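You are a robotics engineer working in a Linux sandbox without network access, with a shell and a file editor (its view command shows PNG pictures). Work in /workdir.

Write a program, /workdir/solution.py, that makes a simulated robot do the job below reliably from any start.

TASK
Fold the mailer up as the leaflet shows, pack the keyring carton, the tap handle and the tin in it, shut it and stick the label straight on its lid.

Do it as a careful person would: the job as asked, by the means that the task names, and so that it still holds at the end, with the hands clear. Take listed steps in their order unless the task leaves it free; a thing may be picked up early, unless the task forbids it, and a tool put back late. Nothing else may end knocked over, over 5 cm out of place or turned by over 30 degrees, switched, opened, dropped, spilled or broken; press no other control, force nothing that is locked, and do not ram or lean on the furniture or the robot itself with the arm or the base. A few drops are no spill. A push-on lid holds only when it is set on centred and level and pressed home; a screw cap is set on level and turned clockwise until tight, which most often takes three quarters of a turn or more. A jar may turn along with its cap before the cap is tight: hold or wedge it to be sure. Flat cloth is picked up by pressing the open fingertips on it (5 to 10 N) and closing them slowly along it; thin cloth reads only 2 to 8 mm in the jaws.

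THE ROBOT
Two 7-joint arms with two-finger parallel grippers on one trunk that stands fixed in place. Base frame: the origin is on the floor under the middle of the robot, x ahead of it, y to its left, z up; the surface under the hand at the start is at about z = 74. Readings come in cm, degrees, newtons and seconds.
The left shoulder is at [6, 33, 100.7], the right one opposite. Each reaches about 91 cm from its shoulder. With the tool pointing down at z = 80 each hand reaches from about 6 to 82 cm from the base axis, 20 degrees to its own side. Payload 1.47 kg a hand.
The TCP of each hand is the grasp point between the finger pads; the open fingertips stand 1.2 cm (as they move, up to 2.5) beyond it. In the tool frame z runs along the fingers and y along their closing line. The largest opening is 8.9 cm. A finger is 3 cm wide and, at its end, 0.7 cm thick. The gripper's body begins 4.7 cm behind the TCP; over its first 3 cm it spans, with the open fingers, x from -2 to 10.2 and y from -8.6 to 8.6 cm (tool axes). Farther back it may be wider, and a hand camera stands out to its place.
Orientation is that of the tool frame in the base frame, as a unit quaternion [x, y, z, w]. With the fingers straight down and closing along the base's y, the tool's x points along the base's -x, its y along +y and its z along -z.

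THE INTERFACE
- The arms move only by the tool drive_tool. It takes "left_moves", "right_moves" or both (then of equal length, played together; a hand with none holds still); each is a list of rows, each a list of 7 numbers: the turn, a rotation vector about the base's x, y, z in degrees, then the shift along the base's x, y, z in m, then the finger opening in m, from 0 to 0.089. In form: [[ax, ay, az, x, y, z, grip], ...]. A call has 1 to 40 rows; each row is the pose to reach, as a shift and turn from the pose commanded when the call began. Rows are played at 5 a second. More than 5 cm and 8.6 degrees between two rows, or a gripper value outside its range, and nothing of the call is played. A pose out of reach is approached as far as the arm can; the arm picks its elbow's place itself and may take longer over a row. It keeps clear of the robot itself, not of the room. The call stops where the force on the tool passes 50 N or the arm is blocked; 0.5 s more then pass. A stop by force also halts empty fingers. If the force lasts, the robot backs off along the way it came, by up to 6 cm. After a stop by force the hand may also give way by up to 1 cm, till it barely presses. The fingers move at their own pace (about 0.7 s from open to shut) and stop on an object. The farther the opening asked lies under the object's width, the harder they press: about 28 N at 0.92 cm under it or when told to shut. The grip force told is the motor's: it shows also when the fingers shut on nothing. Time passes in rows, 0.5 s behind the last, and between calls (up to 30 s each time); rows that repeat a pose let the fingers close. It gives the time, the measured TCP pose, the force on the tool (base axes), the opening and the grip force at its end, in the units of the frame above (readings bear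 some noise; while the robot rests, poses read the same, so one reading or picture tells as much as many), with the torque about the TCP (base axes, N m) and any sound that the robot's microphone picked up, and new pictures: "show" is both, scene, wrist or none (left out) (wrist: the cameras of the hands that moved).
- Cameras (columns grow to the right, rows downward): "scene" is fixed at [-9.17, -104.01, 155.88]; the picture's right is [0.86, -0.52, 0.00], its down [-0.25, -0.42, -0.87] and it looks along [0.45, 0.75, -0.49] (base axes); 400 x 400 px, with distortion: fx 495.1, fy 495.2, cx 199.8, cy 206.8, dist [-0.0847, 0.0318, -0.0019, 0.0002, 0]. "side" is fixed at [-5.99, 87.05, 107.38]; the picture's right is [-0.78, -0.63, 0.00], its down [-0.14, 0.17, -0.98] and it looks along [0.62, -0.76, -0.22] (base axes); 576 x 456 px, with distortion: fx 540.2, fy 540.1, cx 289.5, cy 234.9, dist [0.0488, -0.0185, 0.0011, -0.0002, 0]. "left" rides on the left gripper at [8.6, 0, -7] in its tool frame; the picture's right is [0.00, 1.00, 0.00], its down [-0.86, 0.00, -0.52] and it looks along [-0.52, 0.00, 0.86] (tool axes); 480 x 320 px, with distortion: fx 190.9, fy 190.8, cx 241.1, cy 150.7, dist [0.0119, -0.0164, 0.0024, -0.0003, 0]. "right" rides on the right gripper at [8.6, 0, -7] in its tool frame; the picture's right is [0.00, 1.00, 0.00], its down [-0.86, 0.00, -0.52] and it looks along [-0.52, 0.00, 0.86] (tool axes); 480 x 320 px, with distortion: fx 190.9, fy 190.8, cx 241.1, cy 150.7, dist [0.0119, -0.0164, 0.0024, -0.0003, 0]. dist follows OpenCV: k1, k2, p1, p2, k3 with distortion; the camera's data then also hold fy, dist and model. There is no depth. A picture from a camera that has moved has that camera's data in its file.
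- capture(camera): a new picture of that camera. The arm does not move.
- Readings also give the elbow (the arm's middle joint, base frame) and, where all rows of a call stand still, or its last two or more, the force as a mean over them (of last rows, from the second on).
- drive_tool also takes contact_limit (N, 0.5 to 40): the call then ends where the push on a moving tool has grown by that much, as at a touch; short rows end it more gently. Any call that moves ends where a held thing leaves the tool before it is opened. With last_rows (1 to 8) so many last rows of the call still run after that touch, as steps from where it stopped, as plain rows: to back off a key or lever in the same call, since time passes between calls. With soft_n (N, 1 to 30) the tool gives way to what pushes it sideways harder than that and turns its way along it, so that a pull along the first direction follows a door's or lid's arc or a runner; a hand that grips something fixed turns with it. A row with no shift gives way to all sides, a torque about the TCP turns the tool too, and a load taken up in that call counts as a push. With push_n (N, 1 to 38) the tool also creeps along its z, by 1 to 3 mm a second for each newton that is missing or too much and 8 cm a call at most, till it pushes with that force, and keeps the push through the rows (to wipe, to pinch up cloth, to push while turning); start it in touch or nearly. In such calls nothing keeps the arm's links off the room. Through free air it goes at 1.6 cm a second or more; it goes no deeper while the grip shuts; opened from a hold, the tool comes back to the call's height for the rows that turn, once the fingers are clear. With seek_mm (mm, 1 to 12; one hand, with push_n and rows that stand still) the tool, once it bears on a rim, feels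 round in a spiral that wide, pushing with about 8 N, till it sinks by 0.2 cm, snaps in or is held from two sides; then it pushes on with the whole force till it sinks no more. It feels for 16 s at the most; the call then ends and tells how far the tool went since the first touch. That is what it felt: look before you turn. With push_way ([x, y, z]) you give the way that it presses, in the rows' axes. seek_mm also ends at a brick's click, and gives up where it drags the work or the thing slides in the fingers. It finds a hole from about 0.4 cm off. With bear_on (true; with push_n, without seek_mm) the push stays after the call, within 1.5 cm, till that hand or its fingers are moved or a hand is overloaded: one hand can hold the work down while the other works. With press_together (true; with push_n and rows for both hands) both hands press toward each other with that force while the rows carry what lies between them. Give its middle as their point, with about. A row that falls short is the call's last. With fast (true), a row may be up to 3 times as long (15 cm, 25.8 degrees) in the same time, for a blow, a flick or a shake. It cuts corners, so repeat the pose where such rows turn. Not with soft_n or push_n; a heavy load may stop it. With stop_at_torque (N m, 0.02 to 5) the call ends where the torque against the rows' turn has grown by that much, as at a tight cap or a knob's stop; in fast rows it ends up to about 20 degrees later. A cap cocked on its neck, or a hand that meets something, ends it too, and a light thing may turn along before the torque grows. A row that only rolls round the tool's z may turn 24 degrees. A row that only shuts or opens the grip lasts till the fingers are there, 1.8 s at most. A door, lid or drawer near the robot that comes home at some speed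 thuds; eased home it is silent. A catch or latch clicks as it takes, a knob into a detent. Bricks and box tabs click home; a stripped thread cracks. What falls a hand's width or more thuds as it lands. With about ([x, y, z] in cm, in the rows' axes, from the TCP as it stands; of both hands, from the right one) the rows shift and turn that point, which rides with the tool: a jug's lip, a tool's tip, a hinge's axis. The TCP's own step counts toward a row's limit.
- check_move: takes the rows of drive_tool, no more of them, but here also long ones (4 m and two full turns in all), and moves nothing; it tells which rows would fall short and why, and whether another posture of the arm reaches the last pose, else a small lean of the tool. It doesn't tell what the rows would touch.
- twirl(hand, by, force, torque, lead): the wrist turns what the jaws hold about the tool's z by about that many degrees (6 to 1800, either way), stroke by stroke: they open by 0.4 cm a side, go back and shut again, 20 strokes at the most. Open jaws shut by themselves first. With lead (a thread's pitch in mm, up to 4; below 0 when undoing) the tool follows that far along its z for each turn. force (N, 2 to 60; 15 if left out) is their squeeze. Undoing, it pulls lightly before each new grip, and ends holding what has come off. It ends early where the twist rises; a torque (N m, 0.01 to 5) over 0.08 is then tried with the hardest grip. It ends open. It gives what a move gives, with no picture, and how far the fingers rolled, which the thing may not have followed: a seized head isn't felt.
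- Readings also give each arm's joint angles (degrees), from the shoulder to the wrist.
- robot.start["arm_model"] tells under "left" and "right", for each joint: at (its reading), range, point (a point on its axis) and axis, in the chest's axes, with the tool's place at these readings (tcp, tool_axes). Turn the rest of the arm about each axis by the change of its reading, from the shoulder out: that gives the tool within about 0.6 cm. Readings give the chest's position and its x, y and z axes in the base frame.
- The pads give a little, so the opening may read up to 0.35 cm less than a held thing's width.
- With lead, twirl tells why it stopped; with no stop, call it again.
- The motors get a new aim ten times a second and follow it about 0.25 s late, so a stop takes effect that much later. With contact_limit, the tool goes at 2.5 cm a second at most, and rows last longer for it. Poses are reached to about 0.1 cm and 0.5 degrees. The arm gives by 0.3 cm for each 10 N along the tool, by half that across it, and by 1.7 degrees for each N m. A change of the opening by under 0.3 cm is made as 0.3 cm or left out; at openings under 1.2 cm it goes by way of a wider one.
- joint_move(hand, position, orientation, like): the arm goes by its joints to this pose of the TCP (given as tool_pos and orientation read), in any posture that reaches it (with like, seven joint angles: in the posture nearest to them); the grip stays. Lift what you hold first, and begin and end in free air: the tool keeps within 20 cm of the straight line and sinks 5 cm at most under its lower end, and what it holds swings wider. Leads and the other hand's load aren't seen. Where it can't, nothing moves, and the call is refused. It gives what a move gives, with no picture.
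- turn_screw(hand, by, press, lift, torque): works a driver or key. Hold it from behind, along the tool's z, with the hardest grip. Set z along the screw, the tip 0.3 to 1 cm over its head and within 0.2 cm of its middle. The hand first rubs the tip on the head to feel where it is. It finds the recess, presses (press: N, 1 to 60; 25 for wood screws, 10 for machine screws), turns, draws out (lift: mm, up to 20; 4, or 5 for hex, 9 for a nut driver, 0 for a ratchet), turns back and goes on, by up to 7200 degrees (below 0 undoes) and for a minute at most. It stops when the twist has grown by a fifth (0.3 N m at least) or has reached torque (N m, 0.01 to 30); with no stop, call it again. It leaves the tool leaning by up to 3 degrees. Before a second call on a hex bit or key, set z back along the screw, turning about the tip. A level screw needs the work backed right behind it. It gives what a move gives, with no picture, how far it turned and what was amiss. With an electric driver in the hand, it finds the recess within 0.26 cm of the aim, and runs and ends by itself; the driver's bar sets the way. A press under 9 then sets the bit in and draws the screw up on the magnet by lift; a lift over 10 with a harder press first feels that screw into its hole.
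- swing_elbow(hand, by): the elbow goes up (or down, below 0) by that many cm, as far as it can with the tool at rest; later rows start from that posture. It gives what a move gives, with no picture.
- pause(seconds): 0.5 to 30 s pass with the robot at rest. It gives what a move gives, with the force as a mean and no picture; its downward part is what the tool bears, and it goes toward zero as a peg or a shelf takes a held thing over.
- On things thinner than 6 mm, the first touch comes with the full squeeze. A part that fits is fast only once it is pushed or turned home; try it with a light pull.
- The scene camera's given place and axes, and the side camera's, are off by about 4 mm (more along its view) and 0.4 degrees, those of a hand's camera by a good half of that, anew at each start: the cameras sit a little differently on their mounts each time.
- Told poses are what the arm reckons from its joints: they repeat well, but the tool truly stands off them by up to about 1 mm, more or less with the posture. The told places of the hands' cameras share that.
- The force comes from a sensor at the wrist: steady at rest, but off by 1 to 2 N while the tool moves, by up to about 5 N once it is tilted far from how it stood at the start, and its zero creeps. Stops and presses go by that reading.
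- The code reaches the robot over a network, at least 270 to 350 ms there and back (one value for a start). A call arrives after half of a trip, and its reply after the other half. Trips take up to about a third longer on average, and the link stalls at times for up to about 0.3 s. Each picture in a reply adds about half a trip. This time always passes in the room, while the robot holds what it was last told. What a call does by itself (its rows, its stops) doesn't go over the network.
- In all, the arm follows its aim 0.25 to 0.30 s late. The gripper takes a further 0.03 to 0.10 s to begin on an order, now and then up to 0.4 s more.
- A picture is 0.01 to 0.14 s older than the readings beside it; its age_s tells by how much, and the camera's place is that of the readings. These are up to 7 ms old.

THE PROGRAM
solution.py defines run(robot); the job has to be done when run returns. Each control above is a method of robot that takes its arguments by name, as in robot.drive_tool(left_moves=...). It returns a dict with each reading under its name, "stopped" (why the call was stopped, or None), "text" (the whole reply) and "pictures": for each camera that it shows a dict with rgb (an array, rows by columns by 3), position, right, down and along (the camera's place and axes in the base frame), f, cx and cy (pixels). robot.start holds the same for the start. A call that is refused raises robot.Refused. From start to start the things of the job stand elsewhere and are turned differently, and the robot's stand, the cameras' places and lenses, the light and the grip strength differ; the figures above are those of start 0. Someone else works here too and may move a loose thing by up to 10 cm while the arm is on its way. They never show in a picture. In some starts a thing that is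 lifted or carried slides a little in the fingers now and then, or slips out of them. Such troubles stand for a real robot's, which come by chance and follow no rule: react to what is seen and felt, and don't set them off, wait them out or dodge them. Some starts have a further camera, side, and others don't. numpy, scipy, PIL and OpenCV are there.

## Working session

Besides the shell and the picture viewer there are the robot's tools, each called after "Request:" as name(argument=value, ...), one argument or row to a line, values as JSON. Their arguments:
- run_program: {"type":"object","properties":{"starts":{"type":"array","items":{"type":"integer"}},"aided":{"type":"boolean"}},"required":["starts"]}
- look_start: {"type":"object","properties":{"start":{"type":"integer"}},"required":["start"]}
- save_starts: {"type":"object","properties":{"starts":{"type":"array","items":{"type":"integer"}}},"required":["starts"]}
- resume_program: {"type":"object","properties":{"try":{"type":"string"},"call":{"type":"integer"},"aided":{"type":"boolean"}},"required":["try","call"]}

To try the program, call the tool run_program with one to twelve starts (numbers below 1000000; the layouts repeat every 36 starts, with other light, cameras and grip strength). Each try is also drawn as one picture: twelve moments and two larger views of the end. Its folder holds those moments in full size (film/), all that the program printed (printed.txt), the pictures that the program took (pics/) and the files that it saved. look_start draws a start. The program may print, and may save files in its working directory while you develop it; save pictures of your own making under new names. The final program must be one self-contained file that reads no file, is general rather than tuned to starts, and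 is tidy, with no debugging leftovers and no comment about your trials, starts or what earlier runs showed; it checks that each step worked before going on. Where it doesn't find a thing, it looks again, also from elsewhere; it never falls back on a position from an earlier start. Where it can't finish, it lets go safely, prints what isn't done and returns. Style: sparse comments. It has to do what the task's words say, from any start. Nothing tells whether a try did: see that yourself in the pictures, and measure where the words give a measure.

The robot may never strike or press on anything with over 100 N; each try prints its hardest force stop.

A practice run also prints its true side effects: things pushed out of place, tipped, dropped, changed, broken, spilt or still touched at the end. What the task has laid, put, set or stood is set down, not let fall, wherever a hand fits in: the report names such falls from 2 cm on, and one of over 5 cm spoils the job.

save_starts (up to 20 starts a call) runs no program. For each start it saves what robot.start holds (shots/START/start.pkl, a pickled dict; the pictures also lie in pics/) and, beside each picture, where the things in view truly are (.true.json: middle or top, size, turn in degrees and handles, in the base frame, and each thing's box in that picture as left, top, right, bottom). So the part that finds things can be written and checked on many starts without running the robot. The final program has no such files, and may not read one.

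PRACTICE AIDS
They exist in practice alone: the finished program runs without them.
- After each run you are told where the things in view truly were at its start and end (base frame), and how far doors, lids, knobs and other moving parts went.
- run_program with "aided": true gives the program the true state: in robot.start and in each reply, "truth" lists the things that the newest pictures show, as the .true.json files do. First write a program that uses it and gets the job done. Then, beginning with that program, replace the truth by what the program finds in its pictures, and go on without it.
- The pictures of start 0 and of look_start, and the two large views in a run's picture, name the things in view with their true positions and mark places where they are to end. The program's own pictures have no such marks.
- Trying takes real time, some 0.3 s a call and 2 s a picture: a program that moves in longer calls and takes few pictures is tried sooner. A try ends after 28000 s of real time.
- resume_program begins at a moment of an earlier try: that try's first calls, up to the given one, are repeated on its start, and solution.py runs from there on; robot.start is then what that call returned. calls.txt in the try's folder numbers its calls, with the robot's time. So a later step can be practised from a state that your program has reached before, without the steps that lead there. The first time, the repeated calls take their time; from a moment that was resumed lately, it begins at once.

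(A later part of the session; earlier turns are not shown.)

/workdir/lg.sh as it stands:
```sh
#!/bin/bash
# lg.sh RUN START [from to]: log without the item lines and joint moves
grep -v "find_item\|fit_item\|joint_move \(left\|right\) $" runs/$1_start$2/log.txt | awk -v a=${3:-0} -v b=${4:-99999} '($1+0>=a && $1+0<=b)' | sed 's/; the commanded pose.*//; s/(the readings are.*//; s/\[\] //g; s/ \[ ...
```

```bash
cd /workdir && sed -n 250,480p src/g_job.py
```

```text
        self.hold(-s, holder)
        self.work(s, stage)

    def bend(self, s, holder, stage, expected):
        self.attempt(self.held_work, s, holder, stage)
        self.look(expected)

    def settle(self, wants):
        """Works on the first lack that wants() tells of, until there is none; it asks for less as tries go on."""
        tries = Counter()
        while lacks := [want for want in wants() if self.box.angles[want[0]] < want[1] * (1 - 0.07 * tries[want[:2]])]:
            crease, least, action, *arguments = lacks[0]
            tries[crease, least] += 1
            if tries[crease, least] > 4:
                raise Unfinished(f"the crease {crease} doesn't stay bent")
            action(*arguments)

    def wall_wants(self, lead):
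        """In their order: (crease, least angle, what to do about it)."""
        angles, bend = self.box.angles, self.bend
        if angles['back'] < 45:
            yield 'front', 19, bend, lead, hold_base, lift_front, {'front': 31}
        if angles['outer', -lead] < 25:
            yield 'back', 16, bend, lead, hold_base, lift_back, {'back': 25}
            if max(angles['back ear', s] for s in HAND) < 45:
                yield 'back', 83, bend, lead, hold_side, fold_back, {'back': 95, ('back ear', 1): -30, ('back ear', -1): -30}
            for s in (lead, -lead):
                yield ('back ear', s), 76, bend, s, hold_side, fold_back_ear, {('back ear', s): 90, 'back': 75}
            yield 'back', 84, bend, -lead, hold_side, square_back, {'back': 92}
            yield 'front', 58, bend, -lead, hold_side, fold_front, {'front': 72}
        for s in (-lead, lead):
            if angles['outer', s] < 25:
                yield ('front ear', s), 78, bend, s, hold_front, fold_front_ear, {('front ear', s): 92}
            if s not in self.locked:
                yield ('inner', s), np.inf, self.side, s

    def lock_side(self, s):
        self.hold(-s, hold_front)
        outer, roll = side_bends(self.box, s)
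        rise = [right_side] if outer > 25 and roll > 75 else [roll_side] if side_raised(self.box, s) else [lift_side, roll_side]
        self.work(s, *rise, close_side, seat_side)

    def side(self, s):
        """The tab clicks into its slot; without that hold the side springs back."""
        self.arms.heard, stood = '', self.box.angles['outer', s] > 84
        self.attempt(self.lock_side, s)
        if 'click' not in self.arms.heard:
            self.look({('outer', s): 50, ('top', s): 55, ('inner', s): 48})
            if not stood or self.box.angles['outer', s] < 84:
                return
        self.locked.add(s)
        for name, angle in (('outer', 90), ('top', 94), ('inner', 85), ('front ear', 90), ('back ear', 90)):
            self.state[SLOT[name, s]] = angle
        self.look({'back': 90})

    def fold_tray(self):
        lead = self.make_room()
        self.folding = True
        for s in HAND:
            self.go_home(s)
        self.find_blank()
        self.settle(partial(self.wall_wants, lead))
        self.free_hands()

    # Packing

    def carry_in(self, item, floor):
        A, B, F = self.arms, self.box, self.items[item]
        turns = [wrap(F.yaw + a - B.yaw - item.turn) for a in (0, 180)] if item.period else [0, 30, -30, 60, -60, 90]
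        others = np.array([G.o for other, G in self.items.items() if other is not item]).reshape(-1, 3)

        def stages(F): return lambda A, _, s: pick_up(A, F, s, item), partial(bring, item=item, F=F), partial(stow, item=item, floor=floor)

        def merit(F):
            near = min([9, *(norm(others - F.at([0, v, 0])).min(initial=9) for v in (-4, 4))])
            return min(A.room(1, rehearse(A, B, 1, stages(F))), 12) - 0.02 * abs(F.yaw - B.yaw - item.turn) + near
        F = max((Frame(F.o, B.yaw + item.turn + turn) for turn in turns), key=merit)
        self.begin(1, B, *stages(F))
        try:
            pick_up(A, F, 1, item)
            bring(A, B, 1, item, F)
            stow(A, B, 1, item, floor, self.slid(item, self.items[item].yaw - F.yaw))
        except Trouble:
            if A.loaded and A.opening(1) > item.width - item.squeeze + 0.4:
                put_back(A, B, 1, item, F)
            elif (np.abs(B.local(A.cmd[1][0])[:2]) < [4, 7]).all():
                return
            raise

    def slid(self, item, turn):
        """How far the held item lies off the fingers' middle, along u and v."""
        B = self.box
        held = Frame(B.at([0, 28, 0]), B.yaw + item.turn + turn, TABLE + 2.5)
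        F, found = self.eyes.fit_item(item, self.eyes.take('left'), held, 1.5)
        off = B.R.inv().apply(F.o - held.o)[:2] @ ray(item.turn) * (found > 0.55)
        if abs(off) > 1.5:
            raise Trouble(f'the {item.name} lies off centre in the fingers')
        return off * ray(item.turn)

    def pack(self):
        floor = CARD
        for item in ITEMS:
            for _ in range(5):
                self.seek(item)
                done = self.attempt(self.carry_in, item, floor)
                self.free_hands()
                self.look()
                if done:
                    break
            else:
                raise Unfinished(f"the {item.name} couldn't be packed")
            floor += item.thick
            del self.items[item]

    # Shutting

    def room_for(self, s, *stages, frame=None):
        return min(self.arms.room(s, rehearse(self.arms, frame or self.box, s, stages)), 10)

    def close_lid(self):
        B = self.box
        if B.angles['flap'] > 88 and B.angles['lid'] > 50:
            return self.work(max(HAND, key=lambda s: self.room_for(s, press_lid)), press_lid)

        def stages(s): return lambda A, *_: tuck_flap(A, B, s), lambda A, *_: press_lid(A, B, -s)
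        s = max((-1, 1), key=lambda s: min(self.room_for(hand, *stages(s)) for hand in HAND))
        for hand in (-s, s):
            self.begin(hand, B, *stages(s))
        tuck_flap(self.arms, B, s)
        self.finish(s)
        self.look({'lid': 63, 'flap': 106})
        if self.box.angles['flap'] < 88:
            raise Trouble('the flap is not behind the front wall')
        press_lid(self.arms, self.box, -s)
        self.finish(-s)

    def lid_wants(self):
        for s in HAND:
            yield ('wing', s), 84, self.bend, s, hold_wall, fold_wing, {('wing', s): 93}
        s = max((-1, 1), key=lambda s: self.room_for(s, fold_flap))
        yield 'flap', 30, self.bend, s, hold_wall, fold_flap, {'flap': 44, 'lid': 3}

    def shut(self):
        self.settle(self.lid_wants)
        self.free_hands()
        self.look({name: self.box.angles[name] for name in ('lid', 'flap')})
        for _ in range(4):
            self.look({'lid': 91, 'flap': 90} if self.attempt(self.close_lid) else {'lid': 25, 'flap': 65})
            if self.box.angles['lid'] > 72:
                self.state[[SLOT['lid'], SLOT['flap']]] = 91, 90
                return
        raise Unfinished("the lid doesn't stay shut")

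    # Labelling

    def label_place(self, turn=0):
        B = Frame(self.state[:2], self.state[2] + turn)
        return Frame(B.at([0.2, -1.9, 0]), B.yaw, TABLE + 7)

    def label_stages(self, swing):
        return lambda A, _, s: peel_label(A, self.label, s, swing), partial(lay_label, swing=swing), partial(leave_label, swing=swing)

    def label_grasp(self):
        """The swing of the hand about the label's corner, and the turn of the box, with which the arm can do it."""
        best = -np.inf, 0, 0
        for turn in (0, 20, 40, 60):
            for swing in (30, 15, 45, 0, 60, 75, 88):
                room = self.room_for(-1, *self.label_stages(swing), frame=self.label_place(turn))
                best = max(best, (room, swing, turn), key=lambda choice: choice[0])
                if room >= 7:
                    return swing, turn
        return best[1:]

    def turn_box(self, turn):
        self.slide(self.state[:3] + np.linspace(0, [0, 0, 1.2 * turn], 13), TABLE + 7, {s: (0, 8 * s) for s in HAND}, 8, 1.4)
        self.state[2] += turn
        for s in HAND:
            self.finish(s)

    def stick_label(self, swing):
        A, F = self.arms, self.label_place()
        stages = self.label_stages(swing)
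        pin = self.ready(1, F, pin_label)
        self.begin(-1, F, *stages)
        for stage in stages[:2]:
            stage(A, F, -1)
        A.go(1, [pin])
        pin_label(A, F, 1)
        stages[2](A, F, -1)
        self.finish(-1)
        self.let_go(1)

    def put_label(self):
        for _ in range(3):
            self.seek_label()
            for _ in range(3):
                swing, turn = self.label_grasp()
                if not turn:
                    break
                self.go_home(-1)
                self.attempt(self.turn_box, turn)
                self.look()
            self.attempt(self.stick_label, swing)
            self.look()
            if self.label_on_lid():
                self.attempt(lambda: self.work(-1, smooth_label, frame=self.label_place()))
                return
        raise Unfinished("the label isn't on the lid")

    def label_on_lid(self):
        goal = self.label_place()
        F, found = self.eyes.fit_label(self.eyes.take('right'), goal, (2, 1.5, 1, 0.6, 0.3, 0.3))
        return found > 0.4


def run(robot):
    job = Job(robot)
    steps = [('folding the mailer', job.fold_tray), ('packing', job.pack),
             ('shutting the lid', job.shut), ('labelling', job.put_label)]
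    for k, (_, step) in enumerate(steps):
        try:
            step()
        except (Unfinished, Trouble, robot.Refused) as reason:
            job.free_hands()
            print(f"Stopped, because {reason}. Not done: {', '.join(name for name, _ in steps[k:])}.")
            return
    print('The mailer is packed, shut and labelled.')
```

```bash
cd /workdir && cat src/d_eyes.py
```

```text
from c_mailer import *


def block(x, y, z): return np.array([(a, b, c) for a in x for b in y for c in z], float)


def hand_solids(opening):
    """The gripper with its camera, as the corners of convex pieces in the tool's frame."""
    half, tip = opening / 2, tip_length(opening)
    parts = [block((-2.2, 3.9), (-5.5, 5.5), (-4.5, -7.5)), block((-5.9, 3.9), (-5.5, 5.5), (-7.5, -14)),
             block((3.9, 10.4), (-2.4, 2.4), (-6.3, -13))]
    for e in (1, -1):
        knuckle = block((-1.7, 1.7), (e * (half - 0.2), e * (half + 1.5)), (tip - 4.3,))
        parts.append(np.r_[knuckle, block((-1.7, 1.7), (e * (half - 0.2), e * (half + 0.9)), (tip + 0.15,))])
        parts.append(np.r_[knuckle, block((-2.1, 2.1), (0, e * (6.2 + 0.58 * half)), (tip - 6.3, -7))])
    return parts


def robot_solids(arms):
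    solids = []
    for s in HAND:
        p, R = arms.pose(s)
        solids += [p + R.apply(part) for part in hand_solids(arms.opening(s))]
        joints = arms.chains[s].place(arms.joints(s))[2][0]
        bones = [joints[0] - 30 * UP, joints[0], joints[3], joints[5], joints[6] - R.apply([0, 0, 9]), p - R.apply([0, 0, 17])]
        for a, b, r in zip(bones, bones[1:], (7, 7, 6, 5.5, 4.5)):
            ball = np.r_[block(*[(-r, r)] * 3) * 0.65, 1.1 * r * np.eye(3), -1.1 * r * np.eye(3)]
            solids += [np.r_[a + (b - a) * t + ball, a + (b - a) * (t + 0.25) + ball] for t in (0, 0.25, 0.5, 0.75)]
    return solids


def lookup(image, pixels, outside=0.0):
    shape, pixels = pixels.shape[:-1], pixels.reshape(-1, 2).astype(np.float32)
    padded = np.r_[pixels, np.zeros((-len(pixels) % 1024, 2), np.float32)].reshape(-1, 1024, 2)
    values = cv2.remap(image, padded, None, cv2.INTER_LINEAR, borderValue=(outside,) * 4)
    return values.reshape(-1, *image.shape[2:])[:len(pixels)].reshape(shape + image.shape[2:])


class View:
    """A picture. mount is the camera's error, shared by its pictures: a shift and a turn in its own axes."""

    def __init__(self, name, picture, mount, solids):
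        self.name, self.mount, self.eye = name, mount, np.array(picture['position'], float)
        self.axes = np.array([picture[k] for k in ('right', 'down', 'along')], float)
        self.focal, self.middle = np.array([picture['f'], picture.get('fy', picture['f'])]), np.array([picture['cx'], picture['cy']]) - 0.5
        self.scale = (max(self.eye[2] - TABLE, 20) / picture['f']) ** 2
        self.lens = picture.get('dist', np.zeros(5))
        self.rgb = cv2.GaussianBlur(picture['rgb'].astype(np.float32), (0, 0), 0.6)
        r, g, b = np.moveaxis(self.rgb, -1, 0)
        self.tint = g - r
        self.green = np.clip(np.minimum(g - r, 2 * (g - b)) / (g + r + 20) / 0.1 - 0.4, 0, 1)
        self.robot = np.full(r.shape, 1e3, np.float32)
        for depth, solid in sorted(((norm(solid - self.eye).min(), solid) for solid in solids), key=lambda d: -d[0]):
            if ((solid - self.eye) @ self.axes[2]).min() > 0.8:
                cv2.fillConvexPoly(self.robot, cv2.convexHull(np.round(self.project(solid)).astype(np.int32)), float(depth))
        self.robot = cv2.erode(self.robot, np.ones((5, 5)))
        self.votes = (2 * self.green - 1) * (self.robot > 900)
        brown = cv2.morphologyEx((r - g) / (r + g + 20), cv2.MORPH_TOPHAT, np.ones((11, 11)))
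        self.cuts = cv2.GaussianBlur(cv2.dilate(np.clip(brown / 0.1 - 0.5, 0, 1), np.ones((5, 5))), (0, 0), 1.2)

    def project(self, points, change=0):
        mount = self.mount + change
        d = ((points - self.eye) @ self.axes.T - mount[:3]) @ Rot.from_rotvec(np.radians(mount[3:])).as_matrix()
        x, y = (d[..., k] / np.maximum(d[..., 2], 0.1) for k in (0, 1))
        k1, k2, p1, p2, k3 = self.lens
        r2 = np.minimum(x * x + y * y, 2.6)
        bent = 1 + r2 * (k1 + r2 * (k2 + r2 * k3))
        x, y = np.clip(x, -9, 9), np.clip(y, -9, 9)
        return np.stack([x * bent + 2 * p1 * x * y + p2 * (r2 + 2 * x * x),
                         y * bent + 2 * p2 * x * y + p1 * (r2 + 2 * y * y)], -1) * self.focal + self.middle

    def silhouette(self, faces):
        pixels, mask = np.round(16 * self.project(np.concatenate(faces))).astype(np.int32), np.zeros(self.green.shape, np.uint8)
        for face in np.split(pixels, np.cumsum([len(face) for face in faces[:-1]])):
            cv2.fillPoly(mask, [face], 1, shift=4)
        return mask

    def shows(self, points):
        pixels = self.project(points)
        inside = ((pixels > 2) & (pixels < np.array(self.robot.shape[::-1]) - 3)).all(-1)
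        return inside & (lookup(self.robot, pixels) > norm(points - self.eye) + 2)

    def across(self, points, along, outward):
        """The pixels of edge points, and the outward direction across the edge in the picture."""
        pixels = self.project(points)
        normal = (self.project(points + 0.1 * along) - pixels)[:, ::-1] * [1, -1]
        normal *= np.sign(np.sum(normal * (self.project(points + 0.1 * outward) - pixels), 1))[:, None]
        return pixels, normal / np.maximum(norm(normal), 1e-9)[:, None]

    def steps(self, image, inside, pixels, normal, reach):
        """Where within reach the image falls most steeply going outward, and by how much."""
        way = np.arange(-reach - 2, reach + 2.01, 0.5)
        line = pixels[:, None] + way[:, None] * normal[:, None]
        values, held = lookup(image, line), lookup(inside, line)
        fall = values[:, :-4] - values[:, 4:]
        a, b, c = fall[:, :-2], fall[:, 1:-1], fall[:, 2:]
        peak = np.maximum(b, 0) * (b >= a) * (b >= c) * (held[:, :-6] > 0.5)
        place = way[3:-3] + 0.25 * (c - a) / np.maximum(2 * b - a - c, 1e-3)
        best = np.arange(len(peak)), (peak * np.exp(-0.5 * (way[3:-3] / reach) ** 2)).argmax(1)
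        return np.clip(place[best], -reach - 1, reach + 1), peak[best]


def refine(views, edges, chosen, contrast, start, spread, reaches, calibrate=False):
    """Fits a shape's state to the edges in the views; with calibrate, the cameras' mounts too.

    Returns the state, its standard errors and the share of the edge points that were found in their place.
    """
    free, state = np.flatnonzero(spread), start.astype(float)
    mounts = {view.name: view.mount for view in views} if calibrate else {}
    prior = 1 / np.concatenate([spread[free]] + [np.repeat([0.22, 0.22] if name in HAND.values() else [0.5, 0.4], 3) for name in mounts])
    for reach in reaches:
        normal_matrix, found = np.diag(prior ** 2), []
        gradient = prior ** 2 * np.concatenate([(start - state)[free]] + [-mount for mount in mounts.values()])
        for view in views:
            points, along, outward = edges(state, view.eye)
            keep = chosen(state, view.eye) & view.shows(points)
            if keep.sum() < 5:
                continue
            points = points[keep]
            pixels, normal = view.across(points, along[keep], outward[keep])
            span = max(1.5, round(2 * reach * view.focal[0] / np.median(norm(points - view.eye))) / 2)
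            miss, fall = view.steps(*contrast(view), pixels, normal, span)
            moved = [view.project(edges(state + 0.01 * np.eye(len(state))[k], view.eye)[0][keep]) for k in free]
            moved += [view.project(points, 0.01 * (name == view.name) * row) for name in mounts for row in np.eye(6)]
            J = np.sum((np.array(moved) - pixels) * normal, 2).T / 0.01
            slack = max(0.6, span / 3)
            weight = np.clip(fall / 12 - 0.4, 0, 1) / (1 + (miss / slack) ** 2) / (4 * slack ** 2)
            normal_matrix += J.T @ (weight[:, None] * J)
            gradient += J.T @ (weight * miss)
            found += list((fall > 6) & (np.abs(miss) < 1.3))
        change = np.linalg.solve(normal_matrix, gradient)
        state[free] += change[:len(free)]
        for mount, part in zip(mounts.values(), change[len(free):].reshape(-1, 6)):
            mount += part
    errors = np.zeros(len(state))
    errors[free] = np.sqrt(np.diag(np.linalg.inv(normal_matrix)))[:len(free)]
    return state, errors, np.mean(found) if len(found) > 20 else 0


@dataclass(eq=False)
class Item:
    name: str
    outline: list
    width: float
    squeeze: float
    thick: float
    period: int  # the turn after which it looks the same
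    hue: tuple
    pitch: int  # of the hand that holds it
    u: float  # its place and turn in the box
    turn: int


CARTON = Item('keyring carton', rectangle(-4.25, 4.25, -2.5, 2.5), 5.0, 1, 1.7, 180, (0, 3), 8, 0.45, 0)
TIN = Item('tin', [2.7 * ray(a) for a in range(0, 360, 15)], 5.4, 1, 1.8, 0, (-6, -3), 8, -0.3, 0)
HANDLE = Item('tap handle', mirrored([(-6.45, 0.85), (-4.3, 0.85), (-4.3, 1.05), (6.45, 1.45)]), 2.6, 1.6, 1.8, 360, (8, 0), 0, -0.5, 90)
ITEMS = CARTON, TIN, HANDLE
LABEL, LABEL_Z = rectangle(-2.2, 2.2, -4.45, 4.45), TABLE + 7.55
FEEDER = rectangle(0.2, 12, -6, 6)
HUES = np.array([[1, 0, 1 / 3], [-1, 1, 1 / 3], [0, -1, 1 / 3]])


def around(point, radius, cell): return Plan(point[:2] - radius, (2 * radius, 2 * radius), cell)
def placed(outline, frame): return frame.at(np.c_[outline, np.zeros(len(outline))])[:, :2]


def match(plan, layers, yaws, z):
    """The frame at which the sum over the layers (image, outlines, from gap, to gap) of the image's mean in that band is highest."""
    best = -np.inf, None
    radius = plan.cell * np.ceil(max(norm(np.concatenate(outlines)).max() + far for _, outlines, _, far in layers) / plan.cell + 1)
    patch = Plan((-radius, -radius), (2 * radius + 1e-6,) * 2, plan.cell)
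    for yaw in yaws:
        score = 0
        for image, outlines, near, far in layers:
            gaps = patch.gaps([placed(outline, Frame((0, 0), yaw)) for outline in outlines])
            band = ((gaps > near) & (gaps <= far)).astype(np.float32)
            score = score + cv2.filter2D(image.astype(np.float32), -1, band / band.sum(), borderType=cv2.BORDER_REPLICATE)
        if score.max() > best[0]:
            best = score.max(), Frame(plan.corner + plan.cell * np.array(np.unravel_index(score.argmax(), score.shape)), yaw, z)
    return best


def whiteness(view):
    white = cv2.morphologyEx(view.rgb.min(2), cv2.MORPH_CLOSE, np.ones((5, 5)))
    return white, np.ones_like(white)


class Eyes:
    def __init__(self, arms):
        self.arms, self.mailer, self.mounts = arms, Mailer(), {}
        self.fixed = [name for name in arms.robot.start['pictures'] if name not in HAND.values()]

    def take(self, name):
        picture = self.arms.robot.capture(camera=name)['pictures'][name]
        return View(name, picture, self.mounts.setdefault(name, np.zeros(6)), robot_solids(self.arms))

    def search(self, views, state, span, yaws):
        """The mailer's state with the place and yaw, among those near, at which its outline has green within and none without."""
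        steps = np.arange(-span, span + 0.1, 1.2)
        shifts = np.array([(x, y, 0) for x in steps for y in steps])
        best = -np.inf, state
        for yaw in yaws:
            trial, score = np.r_[state[:2], yaw, state[3:]], np.zeros(len(shifts))
            for view in views:
                keep = np.flatnonzero(self.mailer.telling(trial, view.eye)[0])[::3]
                points, _, outward = (part[keep] for part in self.mailer.edges(trial, view.eye))
                inner, outer = (lookup(view.green, view.project(points + gap * outward + shifts[:, None])) for gap in (-1.1, 1.1))
                score += (inner - outer).sum(1)
            if score.max() > best[0]:
                best = score.max(), trial + np.pad(shifts[score.argmax()], (0, len(state) - 3))
        return best[1]

    def fit(self, views, state, spread, reaches=(1.2, 0.8, 0.5, 0.3, 0.3), calibrate=False):
        return refine(views, self.mailer.edges, lambda *at: np.any(self.mailer.telling(*at), 0),
                      lambda view: (view.tint, view.green), state, spread, reaches, calibrate)

    def agreement(self, views, state):
        """How well a state explains the green in the views, and the brown cut edges on it; about in cm2."""
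        faces, score = self.mailer.faces(state), 0
        for view in views:
            mask = view.silhouette(faces)
            score += cv2.mean(view.votes, mask)[0] * cv2.countNonZero(mask) * view.scale
            points = self.mailer.edges(state, view.eye)[0]
            points = points[self.mailer.telling(state, view.eye)[1] & view.shows(points)]
            score += np.sum(lookup(view.cuts, view.project(points)) - 0.3) if len(points) else 0
        return score

    def quality(self, views, state):
        """How much greener the views are just within the state's silhouette than just outside it; 1 at best."""
        faces, bands = self.mailer.faces(state), ([0], [0])
        for view in views:
            mask = view.silhouette(faces) * 2.0 - 1
            for band, side in zip(bands, (1, -1)):
                depth = cv2.distanceTransform((side * mask > 0).astype(np.uint8), cv2.DIST_L2, 3)
                band += list(view.green[(depth > 2) & (depth < 7) & (view.robot > 900)])
        return np.mean(bands[0]) - np.mean(bands[1])

    def scan(self, views, state, before, names):
        """Tries each of the named creases at all angles; without a sign to the contrary it stays as it was before."""
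        for name in names:
            angles = np.r_[before[SLOT[name]], state[SLOT[name]], np.arange(-45, 81 if name == 'flap' else 111, 5)]
            trials = np.tile(state, (len(angles), 1))
            trials[:, SLOT[name]] = angles
            scores = [self.agreement(views, trial) for trial in trials]
            state = trials[np.argmax(scores - 0.02 * np.abs(trials[:, SLOT[name]] - before[SLOT[name]]))]
        return state

    def track(self, views, before, expected):
        """The mailer's state after a move that should have brought creases to the expected angles, or None."""
        guess = before.copy()
        guess[[SLOT[name] for name in expected]] = list(expected.values())
        tray = min(guess[SLOT['inner', s]] for s in HAND) > 70
        doubt = np.array([1.5, 1.5, 5] + [8 if name in expected else 1 if tray and name in WALLS else 3 for name in CREASES])

        def best(states): return max(states, key=partial(self.agreement, views))
        def fitted(state): return self.fit(views, state, doubt, (1.5, 1, 0.6, 0.4, 0.3))[0]
        starts, names = [guess, before][:1 + bool(expected)], list(expected)
        for _ in range(2):
            state = fitted(self.scan(views, best(map(fitted, starts)), before, names))
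            if self.quality(views, state) > 0.55:
                return state
            starts = [self.search(views, start, 12, start[2] + np.arange(-40, 41, 5)) for start in starts] + [state]
            names += [name for name in ('back', 'lid', 'front') if name not in names]

    def green_map(self, views, plan):
        """Where the table is green in the pictures that show it."""
        points = plan.points(TABLE)
        shown = [view.shows(points) for view in views]
        return sum(lookup(view.green, view.project(points)) * k for view, k in zip(views, shown)) > 0.6 * sum(shown)

    def find_blank(self, views):
        """The flat blank's state, or None."""
        plan = Plan((15, -60), (80, 120), 0.5)
        green = cv2.morphologyEx(self.green_map(views, plan).astype(np.uint8), cv2.MORPH_OPEN, np.ones((9, 9)))
        count, _, stats, middles = cv2.connectedComponentsWithStats(green)
        if count < 2:
            return None
        middle = plan.corner + plan.cell * middles[1 + stats[1:, cv2.CC_STAT_AREA].argmax()][::-1]
        state = self.search(views[-2:], np.r_[middle, np.zeros(1 + len(CREASES))], 9.6, range(0, 360, 6))
        state, _, found = self.fit(views, state, np.r_[3, 3, 6, np.zeros(len(CREASES))], (2, 1.5, 1, 0.5, 0.3, 0.3), True)
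        return state if found > 0.6 else None

    def table_edge(self, views):
        """The x at which the warm colour of the table begins."""
        plan, rise = Plan((15, -45), (45, 90), 0.25), 0
        points = plan.points(TABLE)
        for view in views:
            pixels = view.project(points)
            r, _, b = np.moveaxis(lookup(view.rgb, pixels), -1, 0)
            warm, clear = (r - b) / (r + b + 30), view.shows(points) & (lookup(view.green, pixels) < 0.1)
            rise = rise + (np.clip(warm[4:] - warm[:-4], -0.08, 0.08) * (clear[4:] & clear[:-4])).sum(1)
        return plan.corner[0] + plan.cell * (2 + np.convolve(rise, np.ones(3), 'same').argmax())

    def table_colour(self, view, edge):
        points = Plan((edge + 2, -45), (42, 90), 1.0).points(TABLE)
        pixels = view.project(points[view.shows(points)])
        colours = np.log(lookup(view.rgb, pixels[lookup(view.green, pixels) < 0.1]) + 10)
        if len(colours) < 50:
            return None
        colours = colours[np.argsort(colours[:, 0] - colours[:, 2])][len(colours) // 4:]
        return np.median(colours, 0)

    def unlike_table(self, view, points, edge, cell):
        """How each point's colour differs from that of the table about it: in two hues and in brightness."""
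        colour = self.table_colour(view, edge)
        if colour is None:
            return np.zeros(points.shape), np.zeros(points.shape[:2], bool)
        shown = view.shows(points)
        off = (np.log(lookup(view.rgb, view.project(points)) + 10) - colour) @ HUES
        plain = (shown & (norm(off[..., :2] * [1.5, 1]) < 0.1) & (np.abs(off[..., 2]) < 0.6)).astype(float)
        def smooth(image): return cv2.GaussianBlur(image, (0, 0), 4 / cell)
        return off - smooth(off * plain[..., None]) / (smooth(plain)[..., None] + 0.01), shown

    def find_item(self, item, view, plan, edge, state):
        """(score, frame) of the place in the plan that looks most like the item."""
        points = plan.points(TABLE + 1.1)
        off, shown = self.unlike_table(view, points, edge, plan.cell)
        odd = np.clip(np.maximum(norm(off[..., :2] * [1.5, 1]) / 0.12, np.maximum(off[..., 2] / 0.2, -off[..., 2] / 0.5)) - 0.4, 0, 1)
        hue = np.clip(off[..., :2] @ item.hue, 0, 1)
        card = np.isfinite(self.mailer.depths(state, view.eye, points[::2, ::2].reshape(-1, 3)).min(1))
        card = cv2.resize(card.reshape(points[::2, ::2].shape[:2]).astype(np.uint8), plan.shape[::-1]) > 0
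        odd[card & (lookup(view.green, view.project(points)) > 0.2)] = 0
        layers = [(np.where(shown, odd * (0.6 + 0.4 * hue), 0.3), [item.outline], -9, 0), (-np.where(shown, odd, 0.3), [item.outline], 0.2, 1.5)]
        return match(plan, layers, np.arange(0, item.period or 1, 9), TABLE)

    def fit_item(self, item, view, frame, reach=1):
        """The item's frame, fitted to its silhouette, and the share of that which was found."""
        flat, outward = rim(item.outline, 0.35)

        def edges(state, eye):
            F = Frame(state[:2], state[2], frame.o[2])
            points, out = F.at(np.c_[flat, np.zeros(len(flat))]), F.R.apply(np.c_[outward, np.zeros(len(flat))])
            high = np.sum((eye - points) * out, 1) < 0
            return points + np.where(high, item.thick, 0)[:, None] * UP, np.cross(UP, out), out
        start = np.r_[frame.o[:2], frame.yaw]
        points, _, out = edges(start, view.eye)
        ring = (points + 1.2 * out)[view.shows(points + 1.2 * out)]
        if len(ring) < 10:
            return frame, 0
        logs = np.log(view.rgb + 10)
        off = (logs - np.median(lookup(logs, view.project(ring)), 0)) @ HUES
        odd = np.minimum(np.maximum(norm(off[..., :2] * [1.5, 1]) / 0.12, off[..., 2] / 0.2), 2).astype(np.float32)
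        state, _, found = refine([view], edges, lambda *_: True, lambda _: (25 * odd, odd), start, np.array([1.5, 1.5, 15 * bool(item.period)]), (reach, 0.7, 0.5, 0.3, 0.3))
        return Frame(state[:2], state[2], frame.o[2]), found

    def find_leaflet(self, view, plan, known):
        """The distance from the leaflet, which shows by the green of its pictures."""
        green = self.green_map([view], plan) & (plan.gaps(known) > 2.5)
        return plan.distances(cv2.morphologyEx(green.astype(np.uint8), cv2.MORPH_OPEN, np.ones((4, 4))) > 0) - 4

    def find_label(self, view, plan, edge):
        """(score, frame) of the label, white at the front of its dark grey feeder."""
        points = plan.points(LABEL_Z)
        colour = self.table_colour(view, edge)
        if colour is None:
            return -np.inf, None
        below = view.eye + (points - view.eye) * (view.eye[2] - TABLE) / (view.eye[2] - LABEL_Z)
        pixels = view.project(points)
        shown = view.shows(points) & (below[..., 0] > edge - 1) & (lookup(view.green, pixels) < 0.3)
        r, _, b = np.moveaxis(np.log(lookup(view.rgb, pixels) + 10) - colour, -1, 0)
        dark = np.clip(-r / 0.4, 0, 1) * np.clip((b - r) / 0.15, 0, 1) * shown
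        white = np.clip((np.log(lookup(whiteness(view)[0], pixels) + 10) - colour[2]) / 0.3, 0, 1) * shown
        layers = [(dark, [rectangle(2.8, 12, -6, 6)], -9, 0), (0.5 * white - 0.7 * dark * (1 - white), [LABEL], -9, 0), (-0.5 * dark, [FEEDER], 0.5, 3)]
        return match(plan, layers, range(-72, 73, 6), LABEL_Z)

    def fit_label(self, view, frame, reaches=(1, 0.7, 0.4, 0.25, 0.25)):
        """The label's frame, fitted to its edges, and the share of them that was found."""
        flat, outward = rim(LABEL, 0.3)
        keep = (flat[:, 0] < -0.6) | (flat[:, 0] > 1.1)
        def edges(state, _):
            F = Frame(state[:2], state[2], frame.o[2])
            out = F.R.apply(np.c_[outward, np.zeros(len(flat))])
            return F.at(np.c_[flat, np.zeros(len(flat))]), np.cross(UP, out), out
        state, _, found = refine([view], edges, lambda *_: keep, whiteness, np.r_[frame.o[:2], frame.yaw], np.array([1.5, 1.5, 10]), reaches)
        return Frame(state[:2], state[2], frame.o[2]), found
```

```bash
cd /workdir && cat devtail.py; cat t12.py; cat ed.py
```

```text
import pickle, sys, traceback, time
_print=print
LOG=open('log.txt','a',buffering=1); SHOTS=[]; T={}; JOB=[]
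def print(*a): _print(f"{JOB[0].arms.last['clock']:.0f}" if JOB else '',*a,file=LOG)
def shout(*a): print(*a); _print(*a)
NAMES={'front':'front wall','back':'back wall','lid':'lid','flap':'tuck flap'}
for _s in HAND:
    for _k,_n in (('outer','outer wall'),('top','wall top'),('inner','inner wall'),('front ear','front ear'),('back ear','back ear'),('wing','lid wing')): NAMES[_k,_s]=f'{HAND[_s]} {_n}'
def short(c): return ''.join(w[0] for w in NAMES[c].split()).upper()
def truth_of(r):
    t=r.get('truth') or []
    if isinstance(t,dict): t=t.get('things',t)
    return {x['name']:x for x in t}
def _take(self,name):
    A=self.arms; r=A.robot.capture(camera=name); pic=r['pictures'][name]; T.update(truth_of(r))
    d=dict(name=name,pic=pic,truth=truth_of(r),q={s:A.joints(s) for s in HAND},pose={s:(A.pose(s)[0],A.pose(s)[1].as_quat(),A.opening(s)) for s in HAND},
           tag=' '.join(f.name for f in traceback.extract_stack()[-3:-1]),clock=A.last['clock'],state=None if JOB[0].state is None else JOB[0].state.copy())
    SHOTS.append(d)
    with open('shots.pkl','ab') as f: pickle.dump(d,f)
    return View(name,pic,self.mounts.setdefault(name,np.zeros(6)),robot_solids(A))
Eyes.take=_take
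def true_state(state):
    st=state.copy(); known=[]
    for k,c in enumerate(CREASES):
        if 'mailer '+NAMES[c] in T: st[3+k]=T['mailer '+NAMES[c]]['now']; known.append(c)
    l,r,m=T.get('mailer left outer wall'),T.get('mailer right outer wall'),T.get('mailer')
    if l and r:
        a,b=np.array(l['pivot'][:2]),np.array(r['pivot'][:2]); st[:2]=(a+b)/2; st[2]+=wrap(bearing(a-b)-90-st[2])
    elif m: st[:2]=m['centre'][:2]; st[2]+=wrap(m['yaw']+90-st[2],180)
    if l or r or m: known.append('pose')
    return st,known
def note(*a):
    with open('shots.pkl','ab') as f: pickle.dump(a,f)
def _look(self,expected=None):
    expected=expected or {}; before=self.state.copy(); T.clear(); t0=time.process_time(); flush(); QUAL.clear()
    try: LOOK(self,expected)
    except Unfinished:
        if not T: raise
        print('LOST')
    t0=time.process_time()-t0
    if DEV.get('pics'):
        for name in self.eyes.fixed[:int(DEV['pics'])]: self.eyes.take(name)
    st,known=true_state(self.state); note('look',before,expected,st,known,self.state.copy()); save(self)
    out=[f'{short(c)}={self.state[3+k]:.0f}'+('?' if c not in known and T else f'({st[3+k]:.0f})' if abs(st[3+k]-self.state[3+k])>3 else '') for k,c in enumerate(CREASES) if c in expected or abs(st[3+k]-before[3+k])>7 or abs(st[3+k]-self.state[3+k])>7]
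    e=self.state[:3]-st[:3]
    print('LOOK @%.1f,%.1f,%.0f'%tuple(self.state[:3]),'q'+'/'.join(f'{q:.2f}' for q in QUAL),*(['err %.1f,%.1f,%.1f'%tuple(e)] if norm(e*[1,1,.2])>.25 else []),*(['tilt',T['mailer']['tilt']] if T.get('mailer',{}).get('tilt') else []),*out,*([f'cpu{t0:.0f}'] if t0>6 else []))
    if DEV.get('look','1')=='1':
        bad=np.abs(st-self.state)>np.r_[.6,.6,3,np.full(len(CREASES),12)]
        if bad.any(): print('  OVERRIDE',np.flatnonzero(bad).tolist()); self.state=np.where(bad,st,self.state)
QUAL=[]
def save(job):
    fr=lambda F: F and (F.o,F.yaw)
    with open('jobs.pkl','ab') as f: pickle.dump(dict(clock=job.arms.last['clock'],state=job.state,mounts=job.eyes.mounts,edge=job.edge,label=fr(job.label),locked=job.locked,
        items={i.name:fr(F) for i,F in job.items.items()},holds={s:h and (h[0].__name__,np.r_[h[1].o[:2],h[1].yaw]) for s,h in job.holds.items()},grips={s:job.arms.cmd[s][2] for s in HAND}),f)
def revive(robot,run):
    f=open(f'/workdir/runs/{run}/jobs.pkl','rb'); d=None
    while True:
        try: e=pickle.load(f)
        except EOFError: break
        if d is None or e['clock']<=robot.start['clock']+1: d=e
    job=Job(robot); fr=lambda x: x and Frame(x[0],x[1],x[0][2]); job.eyes.fixed=['scene']
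    job.state,job.eyes.mounts,job.edge,job.label,job.locked,job.folding=d['state'],d['mounts'],d['edge'],fr(d['label']),d['locked'],True
    job.items={i:fr(d['items'][i.name]) for i in ITEMS if i.name in d['items']}
    job.holds={s:h and (globals()[h[0]],Box(np.r_[h[1],np.zeros(16)])) for s,h in d['holds'].items()}
    for c in job.arms.chains.values(): c.feeder=job.label.at([4.5,0,0])[:2]
    for s in HAND: job.arms.cmd[s]=(*job.arms.cmd[s][:2],d['grips'][s])
    return job
def ticket(tag):
    import os
    for k in range(999):
        try: os.makedirs(f'/tmp/tickets/{tag}_{k}'); return k
        except FileExistsError: pass
LOOK=Job.look; Job.look=_look
def watch(cls,name,after):
    f=getattr(cls,name)
    def g(self,*a,**k):
        r=f(self,*a,**k); o=after(self,r,*a,**k); return r if o is None else o
    setattr(cls,name,g)
watch(Eyes,'quality',lambda self,r,*a: QUAL.append(r))
def off(F,name,period,add=0):
    t=T.get(name)
    return f"off {F.o[0]-t['centre'][0]:.1f},{F.o[1]-t['centre'][1]:.1f},{wrap(F.yaw-t['yaw']-add,period or 1):.0f}" if t and F else ''
def _item(self,r,item,*a,**k):
    print(' ',sys._getframe(1).f_locals['f'].__name__,item.name,*(f'{x:.2f}' if not isinstance(x,Frame) else '@%.1f,%.1f,%.0f %s'%(*x.o[:2],x.yaw,off(x,item.name,item.period)) for x in r))
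    t=T.get(item.name)
    if t and DEV.get('items','1')=='1':
        F=[x for x in r if isinstance(x,Frame)][0]; G=Frame(t['centre'],t['yaw'],F.o[2])
        if norm(F.o-G.o)<1 and (r[0] is F or r[0]>0.45): return
        print('  OVERRIDE item')
        return (G,1) if r[0] is F else (1,G)
watch(Eyes,'find_item',_item); watch(Eyes,'fit_item',_item)
def _label(self,r,*a,**k): print('  label',*(f'{x:.2f}' if not isinstance(x,Frame) else '@%.1f,%.1f,%.0f %s'%(*x.o[:2],x.yaw,off(x,'label',180,90)) for x in r if x is not None))
watch(Eyes,'find_label',_label); watch(Eyes,'fit_label',_label)
FB=Job.find_blank
def _fb(self): T.clear(); FB(self)
Job.find_blank=_fb
def _blank(self,r,*a):
    print('BLANK',None if r is None else np.round(r[:3],1).tolist(),*([] if r is None or not T else ['err',np.round(r[:3]-true_state(r)[0][:3],1).tolist()]))
watch(Eyes,'find_blank',_blank)
watch(Layout,'work_place',lambda self,r,*a: print('GOAL',r[0].tolist(),r[1],'edge',self.edge))
watch(Layout,'next_drag',lambda self,r,*a: r and print('DRAG',r[0].name,r[1].tolist()))
watch(Job,'label_grasp',lambda self,r: print('GRASP',r))
GO=Arms.go; TOG=Arms.together; TRACE=[]
def _tog(self,rows,**k): return traced(self,list(rows)[0],lambda: TOG(self,rows,**k),len(rows)>1)
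def _go(self,s,way,*a,**k): return traced(self,s,lambda: GO(self,s,way,*a,**k))
Arms.together=_tog
def traced(self,s,call,both=False):
    f=sys._getframe(2); who=f.f_code.co_name; heard=self.heard
    if who in ('pry','press'): who=f.f_back.f_code.co_name
    try: return call()
    finally:
        if who in STAGES:
            F=(JOB[0].box.R.inv().apply(self.force(s)) if JOB[0].state is not None else self.force(s))
            if not TRACE or TRACE[0]!=(who,s): flush(); TRACE.append((who,s))
            TRACE.append(','.join(f'{v:.0f}' for v in F).replace('-0','0')+('*' if self.heard!=heard else '')+(f'g{self.opening(s):.1f}' if abs(self.opening(s)-self.cmd[s][2])>0.25 else ''))
            if both: TRACE[-1]+='/'+','.join(f'{v:.0f}' for v in JOB[0].box.R.inv().apply(self.force(-s)))
            if DEV.get('snap') and who in DEV['snap'].split(','):
                for name in [HAND[s],HAND[-s]]:
                    keep=dict(T); T.clear(); JOB[0].eyes.take(name); st,known=true_state(JOB[0].state); T.clear(); T.update(keep)
                    TRACE.append('['+' '.join(f'{short(c)}{st[3+k]:.0f}' for k,c in enumerate(CREASES) if c in known and abs(st[3+k]-JOB[0].state[3+k])>4)+']')
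        else: flush()
def flush():
    if TRACE: print(' ',TRACE[0][0],'LR'[TRACE[0][1]<0],*TRACE[1:]); TRACE.clear()
Arms.go=_go
STAGES={n for n,f in list(globals().items()) if callable(f) and getattr(f,'__code__',None) and f.__code__.co_varnames[:1]==('A',)}
class Spy:
    def __init__(self,robot): self.r=robot; self.start=robot.start; self.Refused=robot.Refused
    def __getattr__(self,n): return getattr(self.r,n)
    def joint_move(self,**k):
        try: r=self.r.joint_move(**k); print('  joint_move',k['hand'],r['stopped'] or ''); return r
        except self.Refused as e: print('  joint_move refused',str(e)[:100]); raise
    def drive_tool(self,**k):
        r=self.r.drive_tool(**k)
        if r['stopped'] and 'as much as was asked' not in r['stopped']: flush(); print('  STOP',r['stopped'].replace('the force on the tool passed its limit','').split('(the readings')[0].split('; the comm')[0][:150],*[np.round(r[h+'_ft_force']).tolist() for h in HAND.values()])
        for l in r['text'].split('\n'):
            if 'out of reach' in l: flush(); print('  SHORT',l[:150],{h:r[h+'_joint angles'] for h in HAND.values() if h+'_moves' in k})
        return r
INIT=Job.__init__
def _init(self,robot): INIT(self,robot); JOB.append(self)
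Job.__init__=_init
RUN=run
def run(robot):
    if 'arm_model' not in robot.start: robot.start['arm_model']=pickle.load(open('/workdir/shots/0/start.pkl','rb'))['arm_model']
    try:
        if 'resume' in DEV: globals()['robot']=Spy(robot); exec(open('/workdir/'+DEV['resume']).read(),globals())
        else: RUN(Spy(robot))
    except Exception: print(traceback.format_exc())
    flush(); LOG.close(); _print(open('log.txt').read().strip().split('\n')[-1][:200])
from vt import *
ims=[]
for a in sys.argv[1:]:
    run,t,name=a.split(':'); D=[d for d in stream(run) if isinstance(d,dict) and d['name']==name]
    d=min(D,key=lambda d:abs(d['clock']-float(t))); im=d['pic']['rgb']; z=500/im.shape[1]
    ims.append(text(cv2.resize(im,None,fx=z,fy=z,interpolation=cv2.INTER_CUBIC),f"{run} {name} {d['clock']:.0f}"))
sheet(ims,3)
def sub(f,a,b,n=1):
    f=f if '.' in f else __import__('glob').glob(f'/workdir/src/{f}_*.py')[0]
    t=open(f).read(); assert t.count(a)>=1,('missing',a[:70]); assert n==0 or t.count(a)==n,('count',t.count(a),a[:70]); open(f,'w').write(t.replace(a,b))
def redef(f,name,new):
    import re
    f=f if '.' in f else __import__('glob').glob(f'/workdir/src/{f}_*.py')[0]
    t=open(f).read(); ind=re.match(r' *',new.lstrip('\n')).group(0)
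    m=list(re.finditer(rf'^{ind}def {name}\(',t,re.M)); assert len(m)>=1,name; a=m[0].start()
    e=re.search(rf'\n+(?= {{0,{len(ind)}}}\S)|\n*\Z',t[a+5:]); b=a+5+e.start()
    open(f,'w').write(t[:a]+new.strip('\n')+t[b:])
```

```bash
cd /workdir && echo S2; ./lg.sh 065 2 0 260 | grep -v "^.. *find_\|label"; ./lg.sh 065 2 640 800; echo S13; cat runs/065_start13/log.txt | cut -c1-200
```

```text
S2
16 BLANK [40.2, 12.2, 331.2] err [0.2, 0.2, 0.2]
16 GOAL [44.0, 15.0, 0.0] 1 edge 26.25
16 DRAG keyring carton [62.5, 40.5]
23 DRAG keyring carton [62.5, 40.5]
39   slide L 0,0,0 -1,0,3 -3,0,8 0,0,7 0,1,0
69   slide L 0,0,0 -7,-1,21 -7,-1,21
73   slide R 0,0,0 -1,-7,19 -1,-8,21
73   STOP stopped in row 3 (right hand):  at 50 N  [-1.0, -1.0, 3.0] [0.0, 0.0, 2.0]
74 Trouble: stopped in row 3 (right hand): the force on the tool passed its limit at 50 N 
76   slide L 0,-1,3/0,0,2
84 BLANK [40.8, 12.7, 332.5] err [0.2, 0.2, -0.5]
106   slide L 0,1,0 -7,-2,22 -7,-2,22
110   slide R 0,0,0 -1,-7,18 -2,-9,23
110   STOP stopped in row 2 (right hand):  at 50 N  [-0.0, -1.0, 3.0] [0.0, 0.0, 2.0]
111 Trouble: stopped in row 2 (right hand): the force on the tool passed its limit at 50 N 
113   slide L 0,-1,3/-0,-0,2
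120 BLANK [41.2, 12.8, 333.4] err [0.2, 0.1, -0.6]
143   slide L 0,-1,0 -7,-1,20 -8,-1,22
147   slide R 0,0,0 -2,-7,18 -2,-9,22
147   STOP stopped in row 4 (right hand):  at 50 N  [0.0, -0.0, 0.0] [0.0, -1.0, 2.0]
148 Trouble: stopped in row 4 (right hand): the force on the tool passed its limit at 50 N 
150   slide L 0,0,0/0,-0,1
158 BLANK [42.4, 13.8, 340.2] err [0.2, 0.2, 0.2]
180   slide L 0,0,0 -7,-1,20 -7,-1,22
186   slide R 0,0,0 -2,-7,18 -3,-9,22
188   slide L 7,-2,22/-5,-7,19 0,0,0
189   slide R 0,0,-1
197 BLANK [44.6, 15.1, -1.4] err [0.2, 0.2, -0.4]
204 BLANK [44.5, 15.0, -1.4] err [0.1, 0.1, -0.2]
217   hold_base R 1,-1,10 -4,-3,20 -4,-5,23
217 LOOK @44.7,15.4,-2 q0.98
244   lift_front L 0,0,0 -2,-1,8 -9,0,7 -8,0,1 -4,0,-1 -6,0,-1 -4,1,1 0,0,0
247 LOOK @44.9,15.5,-1 q0.97 err 0.1,0.2,-0.2 FW=31
663   lift_side L 0,0,0 -1,1,6 0,6,5 1,5,0 0,5,1 0,5,0 1,1,0 0,3,2 1,1,0
673   roll_side L 0,1,1 1,0,1 0,0,1 0,0,2
681   close_side L -1,5,10 0,2,13g2.3 -1,6,11g0.9 0,0,0
686   seat_side L 0,0,0 -10,3,29* 0,0,0
688 LOOK @46.4,15.7,-2 q0.79 err 0.2,0.0,-1.0 BW=90
725   pick_up L 0,0,0 1,0,0 1,0,1g4.9 0,0,0g4.9
729   bring L 1,0,0g4.9
739   stow L 1,0,0g4.9 0,0,0g4.9 0,0,1g4.9 0,0,0 1,0,1
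748 LOOK @46.4,15.8,-1 q0.91
754   STOP stopped in row 11 (right hand):  at 68 N  [2.0, -3.0, -3.0] [1.0, -0.0, -1.0]
763 Stopped, because stopped in row 11 (right hand): the force on the tool passed its limit at 68 N 
S13
16 BLANK [52.0, -17.3, 1.2] err [0.0, -0.1, 0.3]
16   label 1.24 @65.4,-47.6,0 off -0.3,0.0,4
16   label 0.23 @83.0,10.0,-48 off 17.3,57.6,-44
16   find_item keyring carton 0.31 @71.8,27.8,36 off -6.2,19.7,86
16   find_item keyring carton 0.56 @77.8,8.2,135 off -0.2,0.1,5
16   find_item tin 0.81 @72.2,27.8,0 off 0.3,-0.1,0
16   find_item tin 0.82 @72.2,27.8,0 off 0.3,-0.1,0
16   find_item tap handle 0.16 @72.6,9.0,27 off 9.8,2.3,59
16   find_item tap handle 0.80 @62.6,6.6,324 off -0.2,-0.1,-4
16 GOAL [49.0, -6.0, -5.0] -1 edge 41.0
16 DRAG tin [67.0, 28.5]
23   find_item tin 0.87 @72.2,28.1,0 off 0.3,0.2,0
23   fit_item tin @72.2,28.0,0 off 0.3,0.1,0 0.65
23 DRAG tin [67.0, 28.5]
40   slide L 0,0,0 0,0,3 -1,0,7 2,-1,6 0,0,-1
44   find_item tin 0.89 @66.8,28.5,0 off 0.2,0.1,0
44   fit_item tin @66.8,28.4,0 off 0.2,0.0,0 0.65
44 DRAG keyring carton [55.0, 30.0]
48   find_item keyring carton 0.34 @77.6,7.7,126 off -0.4,-0.4,-4
52   find_item keyring carton 0.30 @65.4,28.4,0 off -12.6,20.3,50
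54   find_item keyring carton 0.31 @65.5,28.4,0 off -12.5,20.3,50
57   find_item keyring carton 0.10 @75.5,32.2,0 off -2.5,24.1,50
59   find_item keyring carton 0.23 @89.0,34.6,9 off 11.0,26.5,59
62   find_item keyring carton 0.34 @76.9,7.6,126 off -1.1,-0.5,-4
65   find_item keyring carton 0.29 @67.3,29.3,54 off -10.7,21.2,-76
68   find_item keyring carton 0.28 @64.3,4.7,144 off -13.7,-3.4,14
71   find_item keyring carton 0.31 @65.4,28.4,0 off -12.6,20.3,50
74   find_item keyring carton 0.31 @65.5,28.4,0 off -12.5,20.3,50
76   find_item keyring carton 0.10 @76.9,32.5,0 off -1.1,24.4,50
78   find_item keyring carton 0.23 @89.0,34.6,9 off 11.0,26.5,59
81   find_item keyring carton 0.33 @76.9,7.6,126 off -1.1,-0.5,-4
84   find_item keyring carton 0.49 @77.8,7.9,135 off -0.2,-0.2,5
84   fit_item keyring carton @78.0,8.0,130 off -0.0,-0.1,0 0.88
88 Stopped, because the keyring carton wasn't found. Not done: folding the mailer, packing, shutting the lid, labelling.
```

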